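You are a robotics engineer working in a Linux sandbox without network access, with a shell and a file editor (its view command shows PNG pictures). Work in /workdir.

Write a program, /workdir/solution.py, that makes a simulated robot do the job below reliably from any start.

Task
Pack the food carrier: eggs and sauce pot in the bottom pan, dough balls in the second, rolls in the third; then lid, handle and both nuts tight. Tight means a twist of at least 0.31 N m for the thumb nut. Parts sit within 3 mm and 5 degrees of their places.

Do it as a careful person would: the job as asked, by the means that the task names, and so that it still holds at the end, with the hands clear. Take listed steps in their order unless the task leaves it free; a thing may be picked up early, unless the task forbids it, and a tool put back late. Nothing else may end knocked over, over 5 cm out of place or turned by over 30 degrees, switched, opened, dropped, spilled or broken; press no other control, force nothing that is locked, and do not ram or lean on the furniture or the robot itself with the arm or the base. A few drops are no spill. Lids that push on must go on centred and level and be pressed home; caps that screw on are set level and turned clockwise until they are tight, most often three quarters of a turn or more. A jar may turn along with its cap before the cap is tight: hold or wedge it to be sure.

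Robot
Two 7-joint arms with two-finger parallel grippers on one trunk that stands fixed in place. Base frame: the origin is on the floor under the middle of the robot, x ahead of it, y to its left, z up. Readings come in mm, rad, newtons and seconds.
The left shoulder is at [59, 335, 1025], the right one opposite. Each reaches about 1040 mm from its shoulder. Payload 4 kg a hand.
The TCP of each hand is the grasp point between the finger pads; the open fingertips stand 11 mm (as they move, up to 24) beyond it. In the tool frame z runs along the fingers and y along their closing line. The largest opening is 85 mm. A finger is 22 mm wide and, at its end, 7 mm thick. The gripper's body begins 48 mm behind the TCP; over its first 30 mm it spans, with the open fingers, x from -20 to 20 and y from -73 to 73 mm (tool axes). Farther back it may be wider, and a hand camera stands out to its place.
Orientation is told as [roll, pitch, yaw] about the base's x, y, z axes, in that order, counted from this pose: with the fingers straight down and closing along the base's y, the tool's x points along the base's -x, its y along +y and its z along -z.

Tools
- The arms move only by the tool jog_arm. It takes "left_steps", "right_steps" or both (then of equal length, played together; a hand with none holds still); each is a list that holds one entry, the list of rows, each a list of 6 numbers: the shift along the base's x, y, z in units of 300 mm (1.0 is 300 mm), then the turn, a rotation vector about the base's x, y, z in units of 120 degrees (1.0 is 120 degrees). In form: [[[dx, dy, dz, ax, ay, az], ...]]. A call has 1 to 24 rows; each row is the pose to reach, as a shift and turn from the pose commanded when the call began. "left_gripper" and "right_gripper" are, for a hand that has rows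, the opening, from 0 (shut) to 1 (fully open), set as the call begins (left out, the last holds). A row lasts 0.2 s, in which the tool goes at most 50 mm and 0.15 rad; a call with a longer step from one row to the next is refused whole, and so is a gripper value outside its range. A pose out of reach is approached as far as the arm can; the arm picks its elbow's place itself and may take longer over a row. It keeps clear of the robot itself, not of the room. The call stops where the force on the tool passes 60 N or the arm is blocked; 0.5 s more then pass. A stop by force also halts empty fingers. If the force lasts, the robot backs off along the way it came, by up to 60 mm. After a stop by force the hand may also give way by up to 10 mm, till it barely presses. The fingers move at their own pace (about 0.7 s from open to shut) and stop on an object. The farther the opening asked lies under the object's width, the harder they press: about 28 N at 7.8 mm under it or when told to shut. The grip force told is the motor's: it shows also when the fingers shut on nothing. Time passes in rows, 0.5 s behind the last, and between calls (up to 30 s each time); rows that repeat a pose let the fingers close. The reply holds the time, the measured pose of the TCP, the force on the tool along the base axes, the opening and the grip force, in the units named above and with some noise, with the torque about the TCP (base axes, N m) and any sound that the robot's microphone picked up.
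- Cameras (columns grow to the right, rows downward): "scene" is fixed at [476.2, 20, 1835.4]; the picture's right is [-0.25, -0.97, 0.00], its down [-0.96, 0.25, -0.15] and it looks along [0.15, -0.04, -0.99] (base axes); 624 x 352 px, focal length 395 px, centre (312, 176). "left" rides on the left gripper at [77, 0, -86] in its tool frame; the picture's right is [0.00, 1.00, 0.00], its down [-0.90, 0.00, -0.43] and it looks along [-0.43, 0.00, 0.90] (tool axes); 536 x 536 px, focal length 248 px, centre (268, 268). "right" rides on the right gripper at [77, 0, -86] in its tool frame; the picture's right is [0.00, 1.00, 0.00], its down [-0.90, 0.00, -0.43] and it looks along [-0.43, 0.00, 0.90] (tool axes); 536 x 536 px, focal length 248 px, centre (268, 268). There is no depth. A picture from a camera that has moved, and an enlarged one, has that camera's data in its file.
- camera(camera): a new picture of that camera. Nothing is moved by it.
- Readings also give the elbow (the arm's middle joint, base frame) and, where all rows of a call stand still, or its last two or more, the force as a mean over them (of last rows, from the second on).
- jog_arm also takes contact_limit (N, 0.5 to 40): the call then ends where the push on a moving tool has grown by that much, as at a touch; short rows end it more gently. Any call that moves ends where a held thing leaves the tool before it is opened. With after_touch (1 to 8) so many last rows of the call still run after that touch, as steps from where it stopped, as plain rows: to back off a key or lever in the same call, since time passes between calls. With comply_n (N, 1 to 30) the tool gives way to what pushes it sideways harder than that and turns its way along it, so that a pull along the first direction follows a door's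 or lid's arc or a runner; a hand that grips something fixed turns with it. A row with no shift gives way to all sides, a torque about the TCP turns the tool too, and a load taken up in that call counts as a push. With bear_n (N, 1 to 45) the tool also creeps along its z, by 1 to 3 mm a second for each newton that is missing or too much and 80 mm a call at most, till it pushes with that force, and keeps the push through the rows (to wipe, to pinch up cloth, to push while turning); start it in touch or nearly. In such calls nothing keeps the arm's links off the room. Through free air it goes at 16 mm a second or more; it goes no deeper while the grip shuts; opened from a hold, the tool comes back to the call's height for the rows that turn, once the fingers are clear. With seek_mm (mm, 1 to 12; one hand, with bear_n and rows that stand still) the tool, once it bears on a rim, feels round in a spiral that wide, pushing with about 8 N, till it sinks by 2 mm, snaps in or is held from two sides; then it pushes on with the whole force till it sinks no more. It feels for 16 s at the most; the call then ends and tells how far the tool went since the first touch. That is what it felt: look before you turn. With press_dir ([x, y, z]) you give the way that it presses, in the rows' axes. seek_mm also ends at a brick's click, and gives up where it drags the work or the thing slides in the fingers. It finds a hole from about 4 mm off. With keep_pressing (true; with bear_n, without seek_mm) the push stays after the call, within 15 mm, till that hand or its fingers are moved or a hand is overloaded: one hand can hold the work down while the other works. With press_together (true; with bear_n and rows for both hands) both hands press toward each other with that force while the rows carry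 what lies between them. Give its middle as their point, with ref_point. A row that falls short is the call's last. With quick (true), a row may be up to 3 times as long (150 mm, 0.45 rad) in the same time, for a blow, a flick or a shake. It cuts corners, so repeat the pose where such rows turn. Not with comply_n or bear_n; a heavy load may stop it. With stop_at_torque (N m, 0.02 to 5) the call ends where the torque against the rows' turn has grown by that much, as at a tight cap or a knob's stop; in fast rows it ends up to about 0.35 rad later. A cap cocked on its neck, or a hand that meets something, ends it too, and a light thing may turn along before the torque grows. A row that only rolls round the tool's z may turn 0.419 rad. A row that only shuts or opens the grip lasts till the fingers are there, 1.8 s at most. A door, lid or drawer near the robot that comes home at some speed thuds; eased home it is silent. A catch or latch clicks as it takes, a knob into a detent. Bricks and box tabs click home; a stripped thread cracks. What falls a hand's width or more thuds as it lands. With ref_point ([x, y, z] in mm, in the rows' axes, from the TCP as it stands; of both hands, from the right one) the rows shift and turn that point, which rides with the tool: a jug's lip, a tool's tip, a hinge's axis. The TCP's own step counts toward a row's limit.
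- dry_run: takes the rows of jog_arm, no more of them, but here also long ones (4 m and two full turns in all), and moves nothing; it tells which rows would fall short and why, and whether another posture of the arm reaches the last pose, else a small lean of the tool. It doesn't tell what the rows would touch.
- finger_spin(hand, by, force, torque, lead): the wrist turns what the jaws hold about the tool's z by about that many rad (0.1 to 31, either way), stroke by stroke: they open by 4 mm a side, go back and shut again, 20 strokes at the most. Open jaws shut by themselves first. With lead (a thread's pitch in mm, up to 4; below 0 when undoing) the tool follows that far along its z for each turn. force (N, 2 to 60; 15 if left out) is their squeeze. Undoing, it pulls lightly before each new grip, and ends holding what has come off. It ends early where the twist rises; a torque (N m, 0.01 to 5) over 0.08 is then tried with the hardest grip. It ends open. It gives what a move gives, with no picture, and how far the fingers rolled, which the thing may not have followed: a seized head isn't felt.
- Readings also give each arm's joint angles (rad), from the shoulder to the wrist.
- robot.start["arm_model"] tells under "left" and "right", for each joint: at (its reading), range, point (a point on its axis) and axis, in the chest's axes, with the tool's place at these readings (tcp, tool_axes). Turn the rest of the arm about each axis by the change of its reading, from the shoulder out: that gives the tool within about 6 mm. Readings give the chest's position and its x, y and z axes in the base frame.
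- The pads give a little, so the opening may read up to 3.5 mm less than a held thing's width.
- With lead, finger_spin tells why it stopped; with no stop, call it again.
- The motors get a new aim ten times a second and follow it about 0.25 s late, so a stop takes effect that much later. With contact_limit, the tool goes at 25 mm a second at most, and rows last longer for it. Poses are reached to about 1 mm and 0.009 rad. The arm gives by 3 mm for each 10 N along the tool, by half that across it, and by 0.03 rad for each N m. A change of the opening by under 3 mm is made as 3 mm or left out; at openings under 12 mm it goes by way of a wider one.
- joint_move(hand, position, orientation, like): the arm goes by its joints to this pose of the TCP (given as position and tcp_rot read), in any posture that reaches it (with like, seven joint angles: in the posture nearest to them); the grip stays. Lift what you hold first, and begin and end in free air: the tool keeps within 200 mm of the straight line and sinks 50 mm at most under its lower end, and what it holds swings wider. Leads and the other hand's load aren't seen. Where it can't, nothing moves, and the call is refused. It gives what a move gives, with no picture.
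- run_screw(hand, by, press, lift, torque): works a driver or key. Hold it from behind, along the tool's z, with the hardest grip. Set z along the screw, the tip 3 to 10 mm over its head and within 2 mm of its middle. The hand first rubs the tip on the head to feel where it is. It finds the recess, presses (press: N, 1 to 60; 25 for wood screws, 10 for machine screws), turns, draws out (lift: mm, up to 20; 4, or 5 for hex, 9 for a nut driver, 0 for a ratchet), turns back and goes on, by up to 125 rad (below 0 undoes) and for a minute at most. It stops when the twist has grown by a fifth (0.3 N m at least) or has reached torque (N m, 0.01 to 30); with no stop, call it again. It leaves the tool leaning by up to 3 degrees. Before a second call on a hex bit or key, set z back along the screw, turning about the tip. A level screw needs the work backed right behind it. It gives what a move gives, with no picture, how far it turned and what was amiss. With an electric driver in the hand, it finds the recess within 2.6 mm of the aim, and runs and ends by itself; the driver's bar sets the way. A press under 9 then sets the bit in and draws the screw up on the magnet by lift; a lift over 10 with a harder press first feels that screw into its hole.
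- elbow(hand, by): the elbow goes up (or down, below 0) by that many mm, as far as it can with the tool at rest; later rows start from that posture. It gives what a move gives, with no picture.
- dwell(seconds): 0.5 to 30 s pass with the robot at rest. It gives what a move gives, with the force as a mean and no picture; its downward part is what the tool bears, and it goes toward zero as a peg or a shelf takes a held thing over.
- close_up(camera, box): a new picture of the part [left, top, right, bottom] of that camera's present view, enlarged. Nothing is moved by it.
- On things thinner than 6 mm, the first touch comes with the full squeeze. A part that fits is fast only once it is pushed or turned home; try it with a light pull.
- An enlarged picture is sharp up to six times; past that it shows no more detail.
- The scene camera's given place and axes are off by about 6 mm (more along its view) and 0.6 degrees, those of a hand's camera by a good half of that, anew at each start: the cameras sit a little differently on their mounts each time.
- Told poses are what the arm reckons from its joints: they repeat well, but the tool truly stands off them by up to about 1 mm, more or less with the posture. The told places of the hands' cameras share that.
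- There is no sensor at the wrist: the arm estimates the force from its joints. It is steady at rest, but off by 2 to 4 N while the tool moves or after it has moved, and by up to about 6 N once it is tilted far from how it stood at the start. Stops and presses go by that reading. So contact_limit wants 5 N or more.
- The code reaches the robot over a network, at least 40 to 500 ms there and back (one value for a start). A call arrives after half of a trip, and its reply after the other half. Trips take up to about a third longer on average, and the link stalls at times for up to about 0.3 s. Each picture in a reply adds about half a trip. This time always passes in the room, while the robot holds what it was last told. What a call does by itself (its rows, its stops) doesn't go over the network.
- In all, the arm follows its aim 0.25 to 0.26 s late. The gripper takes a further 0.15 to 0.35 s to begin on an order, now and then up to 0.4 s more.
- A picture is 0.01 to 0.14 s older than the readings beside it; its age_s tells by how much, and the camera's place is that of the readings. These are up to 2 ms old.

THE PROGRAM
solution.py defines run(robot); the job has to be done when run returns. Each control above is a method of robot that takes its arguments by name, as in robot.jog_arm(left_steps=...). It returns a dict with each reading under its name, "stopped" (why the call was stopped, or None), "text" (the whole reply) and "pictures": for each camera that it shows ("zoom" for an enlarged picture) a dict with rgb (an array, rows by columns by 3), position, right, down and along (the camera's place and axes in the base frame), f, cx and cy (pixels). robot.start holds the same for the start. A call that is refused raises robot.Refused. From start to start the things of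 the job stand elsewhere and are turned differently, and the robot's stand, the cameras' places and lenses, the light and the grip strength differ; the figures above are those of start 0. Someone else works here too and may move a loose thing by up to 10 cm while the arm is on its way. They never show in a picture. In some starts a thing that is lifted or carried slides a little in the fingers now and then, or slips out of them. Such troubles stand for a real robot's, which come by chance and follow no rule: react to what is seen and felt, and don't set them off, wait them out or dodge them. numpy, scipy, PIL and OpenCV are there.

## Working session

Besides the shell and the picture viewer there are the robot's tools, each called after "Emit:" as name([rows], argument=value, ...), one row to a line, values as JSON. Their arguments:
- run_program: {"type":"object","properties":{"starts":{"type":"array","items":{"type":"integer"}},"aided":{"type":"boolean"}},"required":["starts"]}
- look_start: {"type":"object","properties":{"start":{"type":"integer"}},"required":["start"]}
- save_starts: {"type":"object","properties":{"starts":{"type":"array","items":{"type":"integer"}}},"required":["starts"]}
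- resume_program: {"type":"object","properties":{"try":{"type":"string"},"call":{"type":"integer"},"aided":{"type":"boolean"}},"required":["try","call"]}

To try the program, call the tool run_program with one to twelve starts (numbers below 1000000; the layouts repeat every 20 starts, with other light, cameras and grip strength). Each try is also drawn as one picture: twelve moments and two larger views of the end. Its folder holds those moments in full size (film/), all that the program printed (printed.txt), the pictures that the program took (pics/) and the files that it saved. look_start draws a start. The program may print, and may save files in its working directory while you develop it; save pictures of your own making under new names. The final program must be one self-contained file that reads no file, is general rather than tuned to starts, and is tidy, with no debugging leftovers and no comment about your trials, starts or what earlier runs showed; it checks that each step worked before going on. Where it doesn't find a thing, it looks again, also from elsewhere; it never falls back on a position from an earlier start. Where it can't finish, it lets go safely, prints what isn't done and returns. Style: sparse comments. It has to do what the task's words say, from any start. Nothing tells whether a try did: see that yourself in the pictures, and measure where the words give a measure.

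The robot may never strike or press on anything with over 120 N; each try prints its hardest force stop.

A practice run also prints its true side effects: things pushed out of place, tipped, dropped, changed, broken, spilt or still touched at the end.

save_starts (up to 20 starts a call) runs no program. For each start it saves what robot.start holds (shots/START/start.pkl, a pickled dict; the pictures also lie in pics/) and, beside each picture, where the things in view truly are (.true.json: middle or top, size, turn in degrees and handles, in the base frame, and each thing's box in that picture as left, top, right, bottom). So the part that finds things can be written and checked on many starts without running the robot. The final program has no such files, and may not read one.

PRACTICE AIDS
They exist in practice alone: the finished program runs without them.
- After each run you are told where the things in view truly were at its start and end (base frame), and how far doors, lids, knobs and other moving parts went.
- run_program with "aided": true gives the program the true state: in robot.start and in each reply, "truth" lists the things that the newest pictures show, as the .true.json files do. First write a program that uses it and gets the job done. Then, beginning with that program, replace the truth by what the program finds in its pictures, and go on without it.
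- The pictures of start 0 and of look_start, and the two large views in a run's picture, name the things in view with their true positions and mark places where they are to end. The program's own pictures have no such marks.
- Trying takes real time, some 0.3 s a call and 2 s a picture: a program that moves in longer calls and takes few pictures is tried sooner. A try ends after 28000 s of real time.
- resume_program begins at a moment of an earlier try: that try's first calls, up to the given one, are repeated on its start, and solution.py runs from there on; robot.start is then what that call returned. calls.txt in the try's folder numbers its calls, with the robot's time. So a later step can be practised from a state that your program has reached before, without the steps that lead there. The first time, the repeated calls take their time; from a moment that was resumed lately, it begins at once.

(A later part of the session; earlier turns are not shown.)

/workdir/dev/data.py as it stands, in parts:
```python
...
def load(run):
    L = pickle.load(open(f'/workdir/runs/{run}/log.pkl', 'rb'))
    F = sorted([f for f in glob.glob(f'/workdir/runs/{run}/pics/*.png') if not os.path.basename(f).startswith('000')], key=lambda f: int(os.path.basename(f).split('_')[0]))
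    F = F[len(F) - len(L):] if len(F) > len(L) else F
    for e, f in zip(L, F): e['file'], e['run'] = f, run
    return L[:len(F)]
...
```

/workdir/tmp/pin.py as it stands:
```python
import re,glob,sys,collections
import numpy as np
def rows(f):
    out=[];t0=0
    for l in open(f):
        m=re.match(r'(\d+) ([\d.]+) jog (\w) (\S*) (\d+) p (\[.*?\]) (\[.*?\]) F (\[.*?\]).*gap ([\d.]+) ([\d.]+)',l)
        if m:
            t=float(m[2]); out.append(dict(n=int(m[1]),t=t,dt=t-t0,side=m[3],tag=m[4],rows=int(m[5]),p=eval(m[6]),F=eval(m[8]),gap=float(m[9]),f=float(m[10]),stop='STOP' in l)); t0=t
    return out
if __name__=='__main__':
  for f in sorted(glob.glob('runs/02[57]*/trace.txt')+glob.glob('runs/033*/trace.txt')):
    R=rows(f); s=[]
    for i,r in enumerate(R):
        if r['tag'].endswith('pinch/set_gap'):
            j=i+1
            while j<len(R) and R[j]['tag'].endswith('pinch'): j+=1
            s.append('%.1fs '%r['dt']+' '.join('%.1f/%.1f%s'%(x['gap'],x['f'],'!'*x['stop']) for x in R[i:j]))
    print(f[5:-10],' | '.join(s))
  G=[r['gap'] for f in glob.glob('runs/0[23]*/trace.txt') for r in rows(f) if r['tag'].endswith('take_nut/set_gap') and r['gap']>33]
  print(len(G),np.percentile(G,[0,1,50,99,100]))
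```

Emit:
run_program(starts=[211,212,213,214,215,216,217,218], aided=true)

```text
start 211: the program ran to its end; ended at 914 s after 606 calls; force stops 0; side effects: none; picture: runs/040_start211/film.png
truly, at the start (base frame, mm): stacking pan middle [629.0, 305.0, 757.0], turned -90.0 degrees; stacking pan middle [799.0, 305.0, 757.0], turned -90.0 degrees; boiled egg middle [594.0, -113.0, 748.0], turned -88.0 degrees; boiled egg middle [594.0, -198.0, 748.0], turned -88.0 degrees; sauce pot middle [594.0, -280.0, 747.0], turned -90.0 degrees; dough ball middle [678.0, -107.0, 745.0], turned -84.0 degrees; dough ball middle [678.0, -182.0, 745.0], turned -84.0 degrees; dough ball middle [678.0, -257.0, 745.0], turned -84.0 degrees; knotted roll middle [674.0, -345.0, 748.0], turned -90.0 degrees; knotted roll middle [764.0, -345.0, 748.0], turned -90.0 degrees; carrier lid middle [804.0, -175.0, 742.0], turned -90.0 degrees; carrier handle middle [744.0, 450.0, 763.0], turned 0.0 degrees; thumb nut middle [614.0, 140.0, 736.0], turned -90.0 degrees; thumb nut middle [614.0, 75.0, 736.0], turned -90.0 degrees; carrier parts board middle [714.0, 40.0, 725.0], turned -90.0 degrees; bottom pan middle [789.0, 40.0, 839.0], turned -90.0 degrees
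truly, at the end (base frame, mm): stacking pan middle [791.0, 39.0, 872.0], turned -90.0 degrees; stacking pan middle [789.0, 39.0, 818.0], turned -90.0 degrees; carrier lid middle [791.0, 40.0, 909.0], turned -77.0 degrees; carrier handle middle [789.0, 40.0, 939.0], turned -91.0 degrees; thumb nut middle [790.0, 122.0, 938.0], turned -76.0 degrees; thumb nut middle [789.0, -44.0, 938.0], turned -176.0 degrees; carrier parts board middle [714.0, 40.0, 725.0], turned -90.0 degrees; bottom pan middle [789.0, 39.0, 839.0], turned -90.0 degrees
second pan: the pan slipped out [call 82]; trying again
The carrier is packed.
calls 606 time 913.7 cpu 39

start 212: the program ran to its end; ended at 1134 s after 639 calls; force stops 0; side effects: none; picture: runs/040_start212/film.png
truly, at the start (base frame, mm): stacking pan middle [629.0, 305.0, 757.0], turned -90.0 degrees; stacking pan middle [799.0, 305.0, 757.0], turned -90.0 degrees; boiled egg middle [594.0, -113.0, 748.0], turned -88.0 degrees; boiled egg middle [594.0, -198.0, 748.0], turned -88.0 degrees; sauce pot middle [594.0, -280.0, 747.0], turned -90.0 degrees; dough ball middle [678.0, -107.0, 745.0], turned -84.0 degrees; dough ball middle [678.0, -182.0, 745.0], turned -84.0 degrees; dough ball middle [678.0, -257.0, 745.0], turned -84.0 degrees; knotted roll middle [674.0, -345.0, 748.0], turned -90.0 degrees; knotted roll middle [764.0, -345.0, 748.0], turned -90.0 degrees; carrier lid middle [804.0, -175.0, 742.0], turned -90.0 degrees; carrier handle middle [744.0, 450.0, 763.0], turned 0.0 degrees; thumb nut middle [614.0, 140.0, 736.0], turned -90.0 degrees; thumb nut middle [614.0, 75.0, 736.0], turned -90.0 degrees; carrier parts board middle [714.0, 40.0, 725.0], turned -90.0 degrees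; bottom pan middle [789.0, 40.0, 839.0], turned -90.0 degrees
truly, at the end (base frame, mm): stacking pan middle [790.0, 39.0, 871.0], turned -90.0 degrees; stacking pan middle [789.0, 39.0, 818.0], turned -90.0 degrees; carrier lid middle [790.0, 39.0, 908.0], turned -78.0 degrees; carrier handle middle [789.0, 39.0, 937.0], turned -90.0 degrees; thumb nut middle [790.0, 122.0, 937.0], turned -87.0 degrees; thumb nut middle [788.0, -44.0, 937.0], turned -113.0 degrees; carrier parts board middle [714.0, 40.0, 725.0], turned -90.0 degrees; bottom pan middle [789.0, 39.0, 839.0], turned -90.0 degrees
The carrier is packed.
calls 639 time 1134.0 cpu 40

start 213: the program ran to its end; ended at 1268 s after 814 calls; force stops 0; side effects: none; picture: runs/040_start213/film.png
truly, at the start (base frame, mm): stacking pan middle [629.0, 305.0, 757.0], turned -90.0 degrees; stacking pan middle [799.0, 305.0, 757.0], turned -90.0 degrees; boiled egg middle [594.0, -113.0, 748.0], turned -88.0 degrees; boiled egg middle [594.0, -198.0, 748.0], turned -88.0 degrees; sauce pot middle [594.0, -280.0, 747.0], turned -90.0 degrees; dough ball middle [678.0, -107.0, 745.0], turned -84.0 degrees; dough ball middle [678.0, -182.0, 745.0], turned -84.0 degrees; dough ball middle [678.0, -257.0, 745.0], turned -84.0 degrees; knotted roll middle [674.0, -345.0, 748.0], turned -90.0 degrees; knotted roll middle [764.0, -345.0, 748.0], turned -90.0 degrees; carrier lid middle [804.0, -175.0, 742.0], turned -90.0 degrees; carrier handle middle [744.0, 450.0, 763.0], turned 0.0 degrees; thumb nut middle [614.0, 140.0, 736.0], turned -90.0 degrees; thumb nut middle [614.0, 75.0, 736.0], turned -90.0 degrees; carrier parts board middle [714.0, 40.0, 725.0], turned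 -90.0 degrees; bottom pan middle [789.0, 40.0, 839.0], turned -90.0 degrees
truly, at the end (base frame, mm): stacking pan middle [790.0, 39.0, 871.0], turned -91.0 degrees; stacking pan middle [789.0, 39.0, 818.0], turned -90.0 degrees; carrier lid middle [790.0, 39.0, 908.0], turned -77.0 degrees; carrier handle middle [790.0, 39.0, 937.0], turned -91.0 degrees; thumb nut middle [790.0, 122.0, 937.0], turned -85.0 degrees; thumb nut middle [789.0, -44.0, 937.0], turned -115.0 degrees; carrier parts board middle [714.0, 40.0, 725.0], turned -90.0 degrees; bottom pan middle [789.0, 39.0, 839.0], turned -91.0 degrees
nuts: a nut binds above its seat [call 667]; trying again
nuts: a nut binds above its seat [call 714]; trying again
nuts: a nut binds above its seat [call 762]; trying again
Stopped: a nut binds above its seat [call 810]
Not done: nuts
calls 814 time 1267.5 cpu 46

start 214: the program ran to its end; ended at 1330 s after 799 calls; force stops 0; side effects: none; picture: runs/040_start214/film.png
truly, at the start (base frame, mm): stacking pan middle [629.0, 305.0, 757.0], turned -90.0 degrees; stacking pan middle [799.0, 305.0, 757.0], turned -90.0 degrees; boiled egg middle [594.0, -113.0, 748.0], turned -88.0 degrees; boiled egg middle [594.0, -198.0, 748.0], turned -88.0 degrees; sauce pot middle [594.0, -280.0, 747.0], turned -90.0 degrees; dough ball middle [678.0, -107.0, 745.0], turned -84.0 degrees; dough ball middle [678.0, -182.0, 745.0], turned -84.0 degrees; dough ball middle [678.0, -257.0, 745.0], turned -84.0 degrees; knotted roll middle [674.0, -345.0, 748.0], turned -90.0 degrees; knotted roll middle [764.0, -345.0, 748.0], turned -90.0 degrees; carrier lid middle [804.0, -175.0, 742.0], turned -90.0 degrees; carrier handle middle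 [744.0, 450.0, 763.0], turned 0.0 degrees; thumb nut middle [614.0, 140.0, 736.0], turned -90.0 degrees; thumb nut middle [614.0, 75.0, 736.0], turned -90.0 degrees; carrier parts board middle [714.0, 40.0, 725.0], turned -90.0 degrees; bottom pan middle [789.0, 40.0, 839.0], turned -90.0 degrees
truly, at the end (base frame, mm): stacking pan middle [789.0, 36.0, 871.0], turned -89.0 degrees; stacking pan middle [788.0, 35.0, 818.0], turned -89.0 degrees; carrier lid middle [789.0, 36.0, 908.0], turned -76.0 degrees; carrier handle middle [789.0, 37.0, 937.0], turned -89.0 degrees; thumb nut middle [787.0, 119.0, 937.0], turned -88.0 degrees; thumb nut middle [790.0, -47.0, 937.0], turned -112.0 degrees; carrier parts board middle [714.0, 40.0, 725.0], turned -90.0 degrees; bottom pan middle [788.0, 36.0, 839.0], turned -89.0 degrees
third pan: the pan does not go down the rods [call 314]; trying again
The carrier is packed.
calls 799 time 1329.9 cpu 53

start 215: the program ran to its end; ended at 1269 s after 615 calls; force stops 0; side effects: none; picture: runs/040_start215/film.png
truly, at the start (base frame, mm): stacking pan middle [629.0, 305.0, 757.0], turned -90.0 degrees; stacking pan middle [799.0, 305.0, 757.0], turned -90.0 degrees; boiled egg middle [594.0, -113.0, 748.0], turned -88.0 degrees; boiled egg middle [594.0, -198.0, 748.0], turned -88.0 degrees; sauce pot middle [594.0, -280.0, 747.0], turned -90.0 degrees; dough ball middle [678.0, -107.0, 745.0], turned -84.0 degrees; dough ball middle [678.0, -182.0, 745.0], turned -84.0 degrees; dough ball middle [678.0, -257.0, 745.0], turned -84.0 degrees; knotted roll middle [674.0, -345.0, 748.0], turned -90.0 degrees; knotted roll middle [764.0, -345.0, 748.0], turned -90.0 degrees; carrier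 lid middle [804.0, -175.0, 742.0], turned -90.0 degrees; carrier handle middle [744.0, 450.0, 763.0], turned 0.0 degrees; thumb nut middle [614.0, 140.0, 736.0], turned -90.0 degrees; thumb nut middle [614.0, 75.0, 736.0], turned -90.0 degrees
truly, at the end (base frame, mm): stacking pan middle [790.0, 39.0, 871.0], turned -90.0 degrees; stacking pan middle [790.0, 39.0, 818.0], turned -90.0 degrees; carrier lid middle [790.0, 40.0, 908.0], turned -75.0 degrees; carrier handle middle [789.0, 39.0, 937.0], turned -90.0 degrees; thumb nut middle [790.0, 123.0, 937.0], turned -85.0 degrees; thumb nut middle [789.0, -43.0, 937.0], turned -113.0 degrees; carrier parts board middle [714.0, 40.0, 725.0], turned -90.0 degrees; bottom pan middle [789.0, 40.0, 839.0], turned -90.0 degrees
The carrier is packed.
calls 615 time 1268.3 cpu 39

start 216: the program ran to its end; ended at 995 s after 659 calls; force stops 0; side effects: none; picture: runs/040_start216/film.png
truly, at the start (base frame, mm): stacking pan middle [629.0, 305.0, 757.0], turned -90.0 degrees; stacking pan middle [799.0, 305.0, 757.0], turned -90.0 degrees; boiled egg middle [594.0, -113.0, 748.0], turned -88.0 degrees; boiled egg middle [594.0, -198.0, 748.0], turned -88.0 degrees; sauce pot middle [594.0, -280.0, 747.0], turned -90.0 degrees; dough ball middle [678.0, -107.0, 745.0], turned -84.0 degrees; dough ball middle [678.0, -182.0, 745.0], turned -84.0 degrees; dough ball middle [678.0, -257.0, 745.0], turned -84.0 degrees; knotted roll middle [674.0, -345.0, 748.0], turned -90.0 degrees; knotted roll middle [764.0, -345.0, 748.0], turned -90.0 degrees; carrier lid middle [804.0, -175.0, 742.0], turned -90.0 degrees; carrier handle middle [744.0, 450.0, 763.0], turned 0.0 degrees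; thumb nut middle [614.0, 140.0, 736.0], turned -90.0 degrees; thumb nut middle [614.0, 75.0, 736.0], turned -90.0 degrees; carrier parts board middle [714.0, 40.0, 725.0], turned -90.0 degrees
truly, at the end (base frame, mm): stacking pan middle [790.0, 39.0, 871.0], turned -90.0 degrees; stacking pan middle [789.0, 38.0, 818.0], turned -90.0 degrees; carrier lid middle [790.0, 39.0, 908.0], turned -74.0 degrees; carrier handle middle [789.0, 39.0, 937.0], turned -90.0 degrees; thumb nut middle [790.0, 122.0, 937.0], turned -79.0 degrees; thumb nut middle [789.0, -44.0, 937.0], turned -114.0 degrees; carrier parts board middle [714.0, 40.0, 725.0], turned -90.0 degrees; bottom pan middle [789.0, 39.0, 839.0], turned -90.0 degrees
The carrier is packed.
calls 659 time 995.5 cpu 39

start 217: the program ran to its end; ended at 985 s after 619 calls; force stops 0; side effects: none; picture: runs/040_start217/film.png
truly, at the start (base frame, mm): stacking pan middle [629.0, 305.0, 757.0], turned -90.0 degrees; stacking pan middle [799.0, 305.0, 757.0], turned -90.0 degrees; boiled egg middle [594.0, -113.0, 748.0], turned -88.0 degrees; boiled egg middle [594.0, -198.0, 748.0], turned -88.0 degrees; sauce pot middle [594.0, -280.0, 747.0], turned -90.0 degrees; dough ball middle [678.0, -107.0, 745.0], turned -84.0 degrees; dough ball middle [678.0, -182.0, 745.0], turned -84.0 degrees; dough ball middle [678.0, -257.0, 745.0], turned -84.0 degrees; knotted roll middle [674.0, -345.0, 748.0], turned -90.0 degrees; knotted roll middle [764.0, -345.0, 748.0], turned -90.0 degrees; carrier lid middle [804.0, -175.0, 742.0], turned -90.0 degrees; carrier handle middle [744.0, 450.0, 763.0], turned 0.0 degrees; thumb nut middle [614.0, 140.0, 736.0], turned -90.0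 degrees; thumb nut middle [614.0, 75.0, 736.0], turned -90.0 degrees; carrier parts board middle [714.0, 40.0, 725.0], turned -90.0 degrees; bottom pan middle [789.0, 40.0, 839.0], turned -90.0 degrees
truly, at the end (base frame, mm): stacking pan middle [790.0, 38.0, 871.0], turned -90.0 degrees; stacking pan middle [790.0, 39.0, 818.0], turned -90.0 degrees; carrier lid middle [791.0, 39.0, 908.0], turned -75.0 degrees; carrier handle middle [788.0, 40.0, 937.0], turned -90.0 degrees; thumb nut middle [790.0, 122.0, 937.0], turned -98.0 degrees; thumb nut middle [789.0, -44.0, 937.0], turned -123.0 degrees; carrier parts board middle [714.0, 40.0, 725.0], turned -90.0 degrees; bottom pan middle [789.0, 39.0, 839.0], turned -90.0 degrees
rolls: the roll slipped out [call 248]; trying again
The carrier is packed.
calls 619 time 984.8 cpu 40

start 218: the program ran to its end; ended at 1181 s after 649 calls; force stops 0; side effects: none; picture: runs/040_start218/film.png
truly, at the start (base frame, mm): stacking pan middle [629.0, 305.0, 757.0], turned -90.0 degrees; stacking pan middle [799.0, 305.0, 757.0], turned -90.0 degrees; boiled egg middle [594.0, -113.0, 748.0], turned -88.0 degrees; boiled egg middle [594.0, -198.0, 748.0], turned -88.0 degrees; sauce pot middle [594.0, -280.0, 747.0], turned -90.0 degrees; dough ball middle [678.0, -107.0, 745.0], turned -84.0 degrees; dough ball middle [678.0, -182.0, 745.0], turned -84.0 degrees; dough ball middle [678.0, -257.0, 745.0], turned -84.0 degrees; knotted roll middle [674.0, -345.0, 748.0], turned -90.0 degrees; knotted roll middle [764.0, -345.0, 748.0], turned -90.0 degrees; carrier lid middle [804.0, -175.0, 742.0], turned -90.0 degrees; carrier handle middle [744.0, 450.0, 763.0], turned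 0.0 degrees; thumb nut middle [614.0, 140.0, 736.0], turned -90.0 degrees; thumb nut middle [614.0, 75.0, 736.0], turned -90.0 degrees; carrier parts board middle [714.0, 40.0, 725.0], turned -90.0 degrees
truly, at the end (base frame, mm): stacking pan middle [790.0, 39.0, 871.0], turned -90.0 degrees; stacking pan middle [790.0, 38.0, 818.0], turned -90.0 degrees; carrier lid middle [790.0, 40.0, 908.0], turned -74.0 degrees; carrier handle middle [789.0, 40.0, 937.0], turned -90.0 degrees; thumb nut middle [790.0, 122.0, 937.0], turned -88.0 degrees; thumb nut middle [789.0, -44.0, 937.0], turned -113.0 degrees; carrier parts board middle [714.0, 40.0, 725.0], turned -90.0 degrees; bottom pan middle [789.0, 39.0, 839.0], turned -90.0 degrees
The carrier is packed.
calls 649 time 1181.0 cpu 41
```

```bash
cd /workdir; cat dev/tr.py; grep -n "TROUBLE" runs/040_*/trace.txt; sed -i "s#glob.glob('runs/02\[57\]\*/trace.txt')+glob.glob('runs/033\*/trace.txt')#glob.glob(sys.argv[1])#" tmp/pin.py; python3 tmp/pin.py 'runs/040*/trace.txt' | cut -c1-900
```

```text
import sys,pickle,re,numpy as np
# tr.py run from to [kinds]: trace with truth
d=sys.argv[1]; a,b=int(sys.argv[2]),int(sys.argv[3]); kinds=sys.argv[4].split(',') if len(sys.argv)>4 else []
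L={e['n']:e for e in pickle.load(open(f'/workdir/runs/{d}/log.pkl','rb'))}
for l in open(f'/workdir/runs/{d}/trace.txt'):
    m=re.match(r'(\d+) ',l)
    if not m:
        if a<=n<=b: print(l.rstrip())
        continue
    n=int(m.group(1))
    if a<=n<=b:
        l=re.sub(r' q \[.*?\]','',l.rstrip()); l=re.sub(r' M \[.*?\]','',l) if 'M' not in kinds else l
        l=re.sub(r'\s+',' ',l).replace('stopped in row','row').replace('; the commanded pose is now the measured one','').replace(', ',' ')
        if n in L and L[n]['truth']:
            S={(t['name'][-4:],*map(int,t['centre']),int(t['yaw']),t['tilt']) for t in L[n]['truth'] if any(k in t['name'] for k in kinds)}
            l+=' '+' '.join('%s(%d %d %d y%d t%d)'%s for s in sorted(S))
        print(l[:260])
runs/040_start211/trace.txt:83:TROUBLE the pan slipped out
runs/040_start213/trace.txt:668:TROUBLE a nut binds above its seat
runs/040_start213/trace.txt:716:TROUBLE a nut binds above its seat
runs/040_start213/trace.txt:765:TROUBLE a nut binds above its seat
runs/040_start213/trace.txt:814:TROUBLE a nut binds above its seat
runs/040_start214/trace.txt:315:TROUBLE the pan does not go down the rods
runs/040_start217/trace.txt:249:TROUBLE the roll slipped out
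040_start211 1.1s 41.2/2.3 40.7/1.3 40.7/1.8 | 1.3s 41.2/1.5 41.2/0.6 41.2/1.4 | 1.5s 40.5/2.6 40.5/2.1 40.5/1.7 | 1.3s 62.1/4.2 62.1/3.5 62.1/3.2 | 1.4s 62.1/3.6 62.1/3.0 62.1/3.4
040_start212 1.8s 40.0/1.8 40.3/1.6 40.3/1.6 | 2.4s 34.7/9.1 41.3/1.0! 41.3/0.6 41.3/0.5 | 1.6s 40.3/1.4 40.3/1.7 40.3/1.6 | 1.6s 61.6/3.6 62.1/3.5 62.1/3.4 | 1.6s 61.6/3.3 61.6/3.6 61.6/3.8
040_start213 1.2s 41.1/1.7 41.1/0.8 41.1/0.8 | 1.2s 41.6/1.1 41.6/0.7 41.6/0.8 | 2.1s 41.6/1.6! 41.6/0.9 41.6/1.3 | 1.2s 62.5/4.0 62.0/3.4 62.0/3.6 | 1.3s 62.5/3.3 62.5/3.1 62.5/3.4
040_start214 1.5s 40.0/12.1 41.6/0.2! 41.6/1.0 41.6/0.8 | 1.6s 41.3/1.3 41.3/1.3 41.3/1.3 | 1.6s 41.3/1.6 41.6/1.0 41.6/1.0 | 1.5s 62.1/3.3 62.1/4.0 62.1/2.9 | 1.6s 62.1/3.7 62.1/3.6 62.1/2.9
040_start215 1.6s 40.7/2.8 40.5/1.5 40.5/1.9 | 3.0s 42.8/5.3! 41.2/1.1 41.2/0.8 41.2/1.0 | 1.6s 40.5/6.9 41.2/0.7! 41.2/0.5 41.2/0.8 | 1.5s 62.1/3.4 62.1/3.7 62.1/3.3 | 1.5s 61.6/3.8 61.6/3.1 61.6/3.6
040_start216 1.4s 38.0/20.4 41.2/0.6! 41.2/0.7 41.2/0.9 | 1.4s 39.2/20.3 41.2/0.8! 41.2/1.2 41.2/0.7 | 2.1s 43.6/0.7! 41.2/1.0 41.2/0.6 41.2/1.2 | 1.4s 61.6/3.5 62.0/3.3 62.0/3.0 | 1.4s 62.0/3.0 62.0/3.4 62.0/3.3
040_start217 1.5s 40.3/1.4 40.3/1.7 40.3/1.4 | 1.5s 40.0/1.3 40.3/1.8 40.0/2.3 | 1.3s 40.7/1.7 41.0/1.3 41.0/1.1 | 1.3s 61.6/2.9 61.9/3.1 61.9/3.2 | 1.3s 61.6/3.2 61.9/3.5 61.9/3.5 | 1.4s 61.6/3.3 61.6/3.4 61.6/3.6
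040_start218 1.6s 40.5/1.6 40.5/1.8 40.5/2.0 | 1.4s 40.8/2.2 40.8/1.3 40.8/1.6 | 1.4s 41.1/1.2 41.1/1.4 41.1/1.1 | 1.6s 61.5/3.2 61.5/3.4 61.5/3.4 | 2.1s 61.2/4.5 61.2/3.9 61.2/4.0
1111 [37.4 37.5 38.  38.7 38.9]
```

View /workdir/runs/040_start211/film.png

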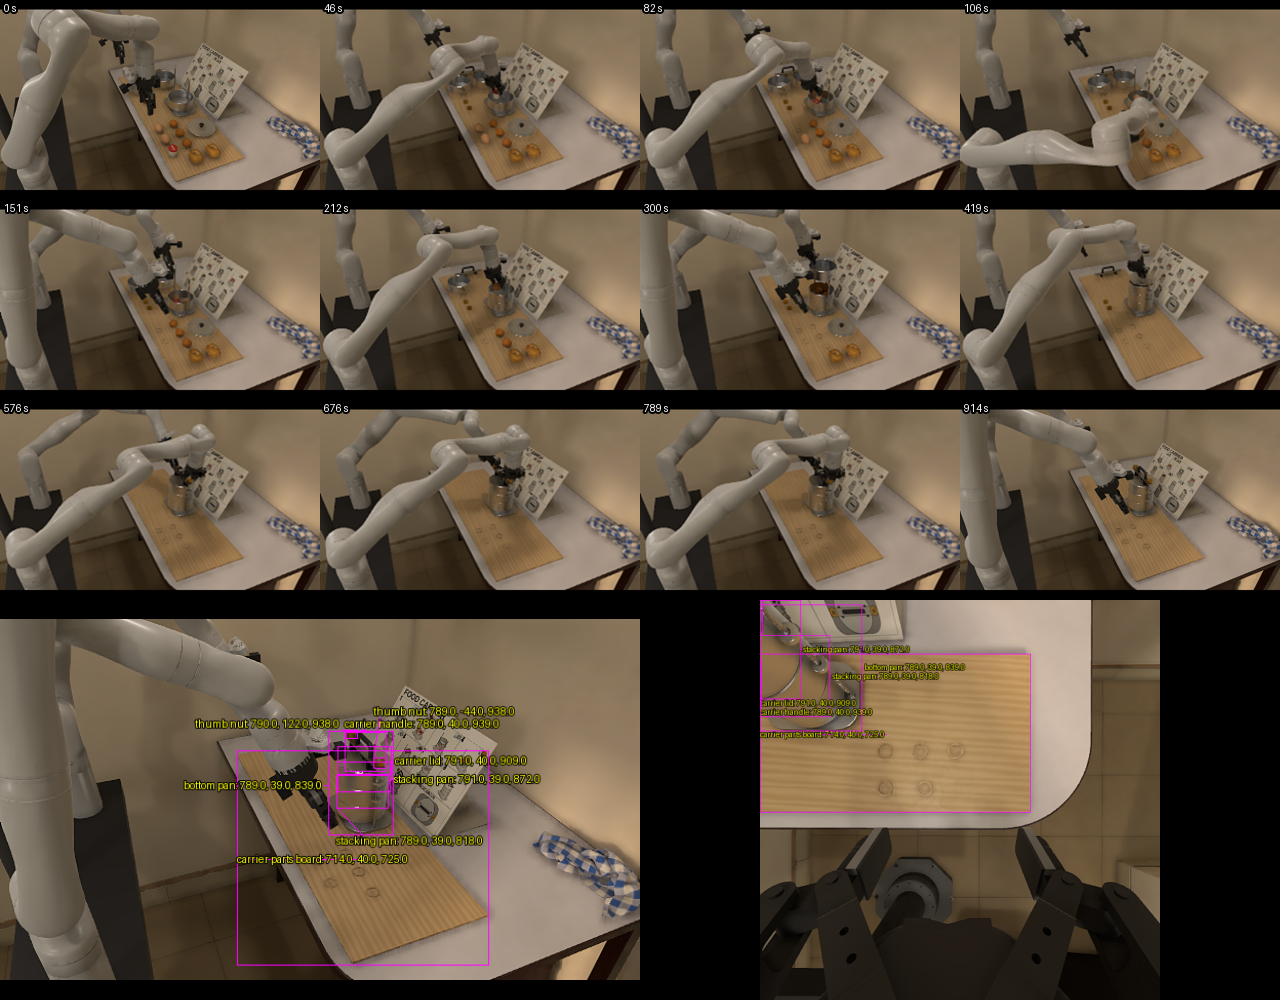

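```bash
cd /workdir; grep -n "stack_pan" runs/040_start211/trace.txt | awk '{print $1}' | tr '\n' ' ' | cut -c1-1500; echo; python3 dev/tr.py 040_start211 196 232 "stacking,bottom" | cut -c1-250
```

```text
70:70 71:71 72:72 73:73 74:74 75:75 76:76 77:77 78:78 79:79 80:80 81:81 82:82 90:89 91:90 92:91 93:92 94:93 95:94 96:95 97:96 98:97 99:98 100:99 101:100 102:101 103:102 104:103 105:104 106:105 107:106 108:107 109:108 110:109 111:110 112:111 113:112 114:113 115:114 116:115 117:116 118:117 119:118 120:119 121:120 122:121 123:122 124:123 125:124 126:125 185:184 186:185 187:186 188:187 189:188 190:189 191:190 192:191 193:192 194:193 195:194 196:195 197:196 198:197 199:198 200:199 201:200 202:201 203:202 204:203 205:204 206:205 207:206 208:207 209:208 210:209 211:210 212:211 213:212 214:213 

196 294.7 jog l stack_pan/pick/rise 3 p [600.8 367.3 818.7] [ -0.3 26.3 -159.1] F [1.7 -0.6 -0.2] gap 4.8 25.3
197 300.1 jog l stack_pan/thread_on/travel 22 p [760.8 102.9 990.7] [ 0.6 26. -159.1] F [1.8 0.1 0.2] gap 4.4 25.2
198 None close_up left stack_pan/thread_on/line_up/see_load/look  pan(789 39 818 y-90 t0)  pan(789 40 839 y-90 t0)  pan(791 42 958 y-90 t1)
199 None camera left stack_pan/thread_on/line_up/see_load/look  pan(789 39 818 y-90 t0)  pan(789 40 839 y-90 t0)  pan(791 41 957 y-90 t1)
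200 301.9 jog l stack_pan/thread_on/line_up/settle 4 p [759.0 99.7 985.2] [ -0.6 25.6 -159.2] F [1.0 0.4 1.2] gap 4.4 25.4
201 303.4 jog l stack_pan/thread_on/line_up/settle 5 p [758.9 100.2 985.3] [ -0.6 25.6 -159.2] F [0.1 -0.6 0.3] gap 4.4 25.6
202 None close_up left stack_pan/thread_on/line_up/see_load/look  pan(789 39 818 y-90 t0)  pan(789 40 839 y-90 t0)  pan(790 40 951 y-90 t0)
203 None camera left stack_pan/thread_on/line_up/see_load/look  pan(789 39 818 y-90 t0)  pan(789 40 839 y-90 t0)  pan(790 40 951 y-90 t0)
204 306.4 jog l stack_pan/thread_on/lower 10 p [758.8 100.7 965.7] [ -0.6 25.6 -159.2] F [1.0 -0.2 0.4] gap 4.4 25.2
205 None close_up left stack_pan/thread_on/see_load/look  pan(789 39 818 y-90 t0)  pan(789 40 839 y-90 t0)  pan(790 41 932 y-90 t0)
206 None camera left stack_pan/thread_on/see_load/look  pan(789 39 818 y-90 t0)  pan(789 40 839 y-90 t0)  pan(790 40 932 y-90 t0)
207 309.9 jog l stack_pan/thread_on/sink_to/lower 11 p [759.5 100.3 905.3] [ -0.1 25.9 -159.1] F [-0.6 0.8 7.1] gap 4.4 25.5
208 None close_up left stack_pan/thread_on/sink_to/see_load/look  pan(789 39 818 y-90 t0)  pan(789 40 839 y-90 t0)  pan(790 40 872 y-90 t1)
209 None camera left stack_pan/thread_on/sink_to/see_load/look  pan(789 39 818 y-90 t0)  pan(789 40 839 y-90 t0)  pan(790 40 872 y-90 t1)
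210 311.8 jog l stack_pan/leave_seated/let_go/set_gap 1 p [759.4 100.3 905.3] [ -0.2 25.9 -159.3] F [1.7 0.1 3.0] gap 23.9 0.1
211 313.2 jog l stack_pan/leave_seated/rise 4 p [758.9 100.3 935.7] [ -0.1 25.5 -159. ] F [2.1 -0.3 1.6] gap 23.9 0.0
212 315.5 jog l stack_pan/check_seat/view_from_above/travel 9 p [732.2 62.3 958.1] [ -0.1 25.5 157.8] F [1.3 -0.5 0.8] gap 23.9 0.1
213 None camera left stack_pan/check_seat/look  pan(789 39 818 y-90 t0)  pan(789 40 839 y-90 t0)  pan(790 39 872 y-90 t1)
214 318.2 jog l pack/make_way/travel 10 p [539.2 268.5 1009.8] [ -0.3 25.5 179.9] F [1.5 -0.8 2.2] gap 23.9 0.1
215 321.8 jog r pack/pick/travel 10 p [761.1 -347.8 826.3] [ -0.2 21.7 -179.7] F [0.1 -0.4 0.0] gap 85.1 0.1
216 None camera right pack/pick/look  pan(789 39 818 y-90 t0)  pan(789 40 839 y-90 t0)  pan(790 39 872 y-90 t1)
217 323.3 jog r pack/pick/travel 4 p [759.8 -345.3 788.8] [ 0. 22.3 178.9] F [0.7 -0.2 -0.2] gap 85.1 0.0
218 None camera right pack/pick/look  pan(789 39 818 y-90 t0)  pan(789 40 839 y-90 t0)  pan(790 39 872 y-90 t1)
219 324.1 jog r pack/pick 1 p [759.5 -346.3 789.1] [ -0.2 21.8 178.8] F [1.0 0.9 -0.3] gap 85.1 0.1
220 326.1 jog r pack/pick/lower 7 p [760.0 -346.2 756.3] [ -0.2 21.9 178.8] F [0.4 0.4 1.2] gap 85.1 0.1
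221 327.4 jog r pack/pick/take/pinch/set_gap 1 p [760.0 -346.2 757.9] [ -0.3 21.9 178.8] F [-0.3 0.7 2.9] gap 62.1 4.2
222 328.6 jog r pack/pick/take/pinch 3 p [760.1 -346.3 757.7] [ -0.2 22. 178.8] F [-0.1 0.6 3.5] gap 62.1 3.5
223 329.7 jog r pack/pick/take/pinch 3 p [760.1 -346.3 757.7] [ -0.2 22. 178.8] F [0.1 0.4 3.4] gap 62.1 3.2
224 330.9 jog r pack/pick/rise 3 p [759.1 -346.2 786.1] [ -0.2 21.8 178.8] F [0.0 0.0 0.0] gap 61.6 3.5
225 336.2 jog r pack/travel 23 p [764.4 34.5 942.3] [ 0.2 22.1 -173.2] F [-0.2 -0.1 -0.2] gap 61.6 2.9
226 None camera right pack/look  pan(789 39 818 y-90 t0)  pan(789 40 839 y-90 t0)  pan(790 39 872 y-90 t1)
227 337.5 jog r pack/travel 2 p [765.0 36.4 941.5] [ 0.2 22.1 -172.7] F [-0.6 -1.5 0.5] gap 61.6 2.8
228 340.4 jog r pack/lower 12 p [765.3 36.7 882.9] [ 0.2 22. -172.7] F [0.9 -0.3 -0.1] gap 61.6 2.9
229 341.6 jog r pack/let_go/set_gap 1 p [765.3 36.3 883.8] [ 0.2 22. -172.7] F [0.9 -0.4 -0.4] gap 72.0 0.3
230 343.3 jog r pack/rise 6 p [765.2 36.0 941.2] [ 0.2 22. -172.7] F [-0.2 -0.4 -0.6] gap 72.0 0.0
231 345.1 jog r pack/look_into_pan/view_from_above/travel 6 p [734.2 11.3 964.9] [ -0.2 25.4 -152.9] F [0.4 1.1 -0.1] gap 72.0 0.0
232 None camera right pack/look_into_pan/look  pan(789 39 818 y-90 t0)  pan(789 40 839 y-90 t0)  pan(790 39 872 y-90 t1)
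```

```bash
cd /workdir; python3 - <<'EOF'
import pickle,numpy as np
np.set_printoptions(suppress=True,precision=2,linewidth=200)
import glob
for d in sorted(glob.glob('runs/040_*')+glob.glob('runs/033_*')):
    L=pickle.load(open(d+'/log.pkl','rb'))
    e=L[-1]
    th=e['things']
    car=[t for t in th if t[0]=='carrier'][0]
    nuts=[t for t in th if t[0]=='nut']
    print(d,'carrier',car[1][:3,3],'nuts-level',[round(n[1][2,3]-car[1][2,3],2) for n in nuts])
    # nut z at first see_nut
    first=[x for x in L if 'reach_for_nut' in x['tag']][0]
    print('    first', [round(n[1][2,3]-car[1][2,3],2) for n in first['things'] if n[0]=='nut'], 'strokes', sum(1 for x in L if x['tag'].endswith('stroke/see_nut/look') or 'stroke/see_nut' in x['tag']))
EOF
python3 -c "
import solution as s; print(s.NUT_SEAT, s.HANDLE_SEAT, s.LID_SEAT)"; rm -f trace.txt
```

```text
runs/033_start204 carrier [789.34  40.22 727.75] nuts-level [np.float64(200.4), np.float64(200.4)]
    first [np.float64(204.84), np.float64(205.24)] strokes 44
runs/033_start205 carrier [789.51  40.62 727.09] nuts-level [np.float64(200.4), np.float64(200.61)]
    first [np.float64(205.03), np.float64(205.56)] strokes 44
runs/033_start206 carrier [789.62  39.94 727.3 ] nuts-level [np.float64(200.82), np.float64(200.4)]
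    first [np.float64(205.77), np.float64(204.98)] strokes 42
runs/033_start207 carrier [788.95  40.24 727.37] nuts-level [np.float64(200.4), np.float64(200.4)]
    first [np.float64(205.04), np.float64(205.26)] strokes 44
runs/033_start208 carrier [788.8   39.93 726.49] nuts-level [np.float64(200.4), np.float64(200.4)]
    first [np.float64(204.72), np.float64(205.0)] strokes 43
runs/033_start209 carrier [790.16  39.16 728.07] nuts-level [np.float64(200.4), np.float64(200.55)]
    first [np.float64(205.22), np.float64(205.76)] strokes 44
runs/033_start210 carrier [789.41  39.68 727.29] nuts-level [np.float64(200.85), np.float64(200.4)]
    first [np.float64(206.06), np.float64(205.16)] strokes 44
runs/033_start33 carrier [789.73  39.57 727.45] nuts-level [np.float64(200.4), np.float64(200.4)]
    first [np.float64(205.08), np.float64(204.51)] strokes 44
runs/040_start211 carrier [789.56  39.13 727.11] nuts-level [np.float64(200.86), np.float64(201.17)]
    first [np.float64(205.29), np.float64(205.08)] strokes 36
runs/040_start212 carrier [789.36  39.46 727.09] nuts-level [np.float64(200.49), np.float64(200.4)]
    first [np.float64(205.44), np.float64(205.3)] strokes 43
runs/040_start213 carrier [789.52  39.5  726.93] nuts-level [np.float64(205.68), np.float64(200.4)]
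    first [np.float64(210.88), np.float64(205.23)] strokes 56
runs/040_start214 carrier [788.42  36.73 727.33] nuts-level [np.float64(200.4), np.float64(200.4)]
    first [np.float64(205.17), np.float64(204.7)] strokes 44
runs/040_start215 carrier [789.55  39.9  728.32] nuts-level [np.float64(200.4), np.float64(200.4)]
    first [np.float64(205.18), np.float64(205.11)] strokes 43
runs/040_start216 carrier [789.72  39.67 727.35] nuts-level [np.float64(200.4), np.float64(200.4)]
    first [np.float64(204.99), np.float64(204.8)] strokes 42
runs/040_start217 carrier [789.43  39.33 726.94] nuts-level [np.float64(200.7), np.float64(200.4)]
    first [np.float64(205.64), np.float64(205.22)] strokes 42
runs/040_start218 carrier [789.35  40.32 727.23] nuts-level [np.float64(200.4), np.float64(200.86)]
    first [np.float64(205.04), np.float64(206.07)] strokes 43
200.4 174.4 165.9
```

```bash
cd /workdir; n=$(grep -n "start_nut" runs/040_start213/trace.txt | head -1 | cut -d: -f1); echo $n; python3 dev/tr.py 040_start213 $((n+10)) $((n+32)) "nut" | cut -c1-250;  python3 dev/tr.py 040_start213 $((n+50)) $((n+66)) "nut" | cut -c1-250
```

```text
350
360 508.6 jog l start_nut/pick/take/set_gap 1 p [605.9 142.6 755.2] [ 0.3 30.1 163.4] F [-2.3 0.4 -1.3] gap 28.4 26.0
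361 509.8 jog l start_nut/pick/rise 3 p [605.8 142.4 785.7] [ 0.3 30.1 163.4] F [-2.8 -0.6 -2.6] gap 28.4 25.8
362 513.6 jog l start_nut/travel 16 p [780.7 125.3 996.8] [ 0. 30. 163.8] F [-1.7 -0.6 -0.6] gap 28.4 26.1
363 None close_up left start_nut/line_up/see_load/look  nut(614 75 736 y-90 t0)  nut(789 122 978 y-89 t1)
364 515.7 jog l start_nut/line_up/settle 6 p [780.9 125.9 982.0] [ 0.1 31.2 163.9] F [-2.2 0.1 -1.1] gap 28.4 25.8
365 517.3 jog l start_nut/line_up/settle 5 p [780.0 125.8 982.6] [ 0.4 30.8 164.1] F [-3.0 -0.3 -1.5] gap 28.4 25.6
366 518.9 jog l start_nut/line_up/settle 5 p [780.4 125.4 982.4] [ 0.4 30.8 164.1] F [-2.8 -1.3 -0.9] gap 28.4 26.1
367 None close_up left start_nut/line_up/see_load/look  nut(614 75 736 y-90 t0)  nut(789 122 964 y-89 t1)
368 522.2 jog l start_nut/lower 12 p [780.7 125.8 960.7] [ 0.2 30.9 163.9] F [-4.3 0.8 1.9] gap 28.4 25.7
369 523.4 jog l start_nut/let_go/set_gap 1 p [780.4 125.4 958.5] [ 0.2 30.9 163.9] F [-2.9 -0.7 -0.5] gap 38.5 0.1
370 524.9 jog l start_nut/back_off 4 p [755.7 133.1 1001.4] [ 0.2 30.9 163.9] F [-3.4 0.4 -1.0] gap 38.5 0.1
371 527.3 jog l start_nut/measure_carrier/make_way/travel 9 p [540.2 268.2 1009.9] [ 0.2 25.6 179.9] F [-2.1 -0.6 -2.1] gap 38.5 0.0
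372 530.3 jog r start_nut/measure_carrier/view_from_above/travel 12 p [737.5 34.0 977.5] [ 0. 25.3 -173.1] F [0.5 -0.4 -1.7] gap 45.5 0.1
373 None camera right start_nut/measure_carrier/look  nut(614 75 736 y-90 t0)  nut(789 123 942 y-87 t0)
374 None close_up right start_nut/measure_carrier/look  nut(614 75 736 y-90 t0)  nut(789 123 942 y-87 t0)
375 None close_up right start_nut/measure_carrier/look  nut(614 75 736 y-90 t0)  nut(789 123 942 y-87 t0)
376 533.6 jog r start_nut/pick/travel 8 p [607.9 67.7 837.3] [ 0.3 29.9 -135.8] F [-0.2 0.6 -2.3] gap 45.5 0.1
377 None camera right start_nut/pick/look  nut(614 75 736 y-90 t0)  nut(789 123 942 y-87 t0)
378 535.5 jog r start_nut/pick/travel 5 p [608.1 67.6 775.7] [ 0.1 30. -134.9] F [-0.1 -0.3 -2.3] gap 45.5 0.1
379 None camera right start_nut/pick/look  nut(614 75 736 y-90 t0)  nut(789 123 942 y-87 t0)
380 536.5 jog r start_nut/pick 1 p [608.9 68.2 775.5] [ 0.1 30. -134.4] F [2.5 0.1 -3.3] gap 45.5 0.0
381 538.1 jog r start_nut/pick/lower 5 p [608.8 68.6 754.4] [ 0.1 30. -134.4] F [1.3 0.2 -1.8] gap 45.5 0.1
382 539.8 jog r start_nut/pick/take/set_gap 1 p [608.6 68.6 754.7] [ 0.1 30. -134.4] F [1.3 0.2 -1.6] gap 29.9 26.1
400 None close_up right start_nut/line_up/see_load/look  nut(789 123 942 y-87 t0)  nut(790 -43 963 y-114 t1)
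401 565.2 jog r start_nut/lower 12 p [782.5 -46.7 973.5] [ -1.9 30.6 -159.3] F [-0.4 1.1 -1.7] gap 29.9 25.6 STOP row 7 (right hand): the force on the tool changed by as much as was asked; the
402 566.2 jog r start_nut/rise 2 p [782.4 -46.8 982.1] [ -1.9 30.7 -159.3] F [-0.5 2.0 -3.0] gap 29.9 25.9
403 None close_up right start_nut/line_up/see_load/look  nut(789 123 942 y-87 t0)  nut(790 -43 963 y-114 t1)
404 568.0 jog r start_nut/line_up/settle 5 p [783.3 -47.4 981.3] [ -3. 31.5 -160. ] F [0.3 0.7 -2.4] gap 29.9 26.1
405 None close_up right start_nut/line_up/see_load/look  nut(789 123 942 y-87 t0)  nut(791 -44 963 y-114 t3)
406 None close_up right start_nut/line_up/see_load/look  nut(789 123 942 y-87 t0)  nut(791 -44 963 y-114 t3)
407 570.3 jog r start_nut/line_up/settle 5 p [782.8 -46.9 981.4] [ -2.2 30.5 -159.6] F [1.6 0.2 -2.3] gap 29.9 25.9
408 571.9 jog r start_nut/line_up/settle 5 p [783.7 -47.4 981.6] [ -1.7 30.8 -159.3] F [-0.1 1.9 -2.3] gap 29.9 25.9
409 573.5 jog r start_nut/line_up/settle 5 p [783.0 -47.0 981.2] [ -2. 31.2 -159. ] F [1.1 0.6 -1.6] gap 29.9 25.7
410 575.1 jog r start_nut/line_up/settle 5 p [783.5 -46.4 981.5] [ -2.2 30.5 -159.6] F [0.1 0.8 -1.6] gap 29.9 26.0
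411 None close_up right start_nut/line_up/see_load/look  nut(789 123 942 y-87 t0)  nut(791 -43 963 y-114 t1)
412 None close_up right start_nut/line_up/see_load/look  nut(789 123 942 y-87 t0)  nut(791 -43 963 y-114 t1)
413 577.2 jog r start_nut/line_up/settle 5 p [782.8 -47.9 982.2] [ -3. 31.5 -160. ] F [-0.4 0.8 -2.5] gap 29.9 26.1
414 578.8 jog r start_nut/line_up/settle 5 p [783.8 -47.4 981.6] [ -3.3 31.9 -160.1] F [-0.5 0.4 -3.1] gap 29.9 26.4
415 580.5 jog r start_nut/line_up/settle 5 p [783.2 -46.8 982.2] [ -3. 31.4 -160. ] F [-0.5 -0.3 -1.4] gap 29.9 26.6
416 582.1 jog r start_nut/line_up/settle 5 p [783.3 -47.5 981.7] [ -3.3 31.8 -160.1] F [0.5 0.1 -1.3] gap 29.9 25.7
```

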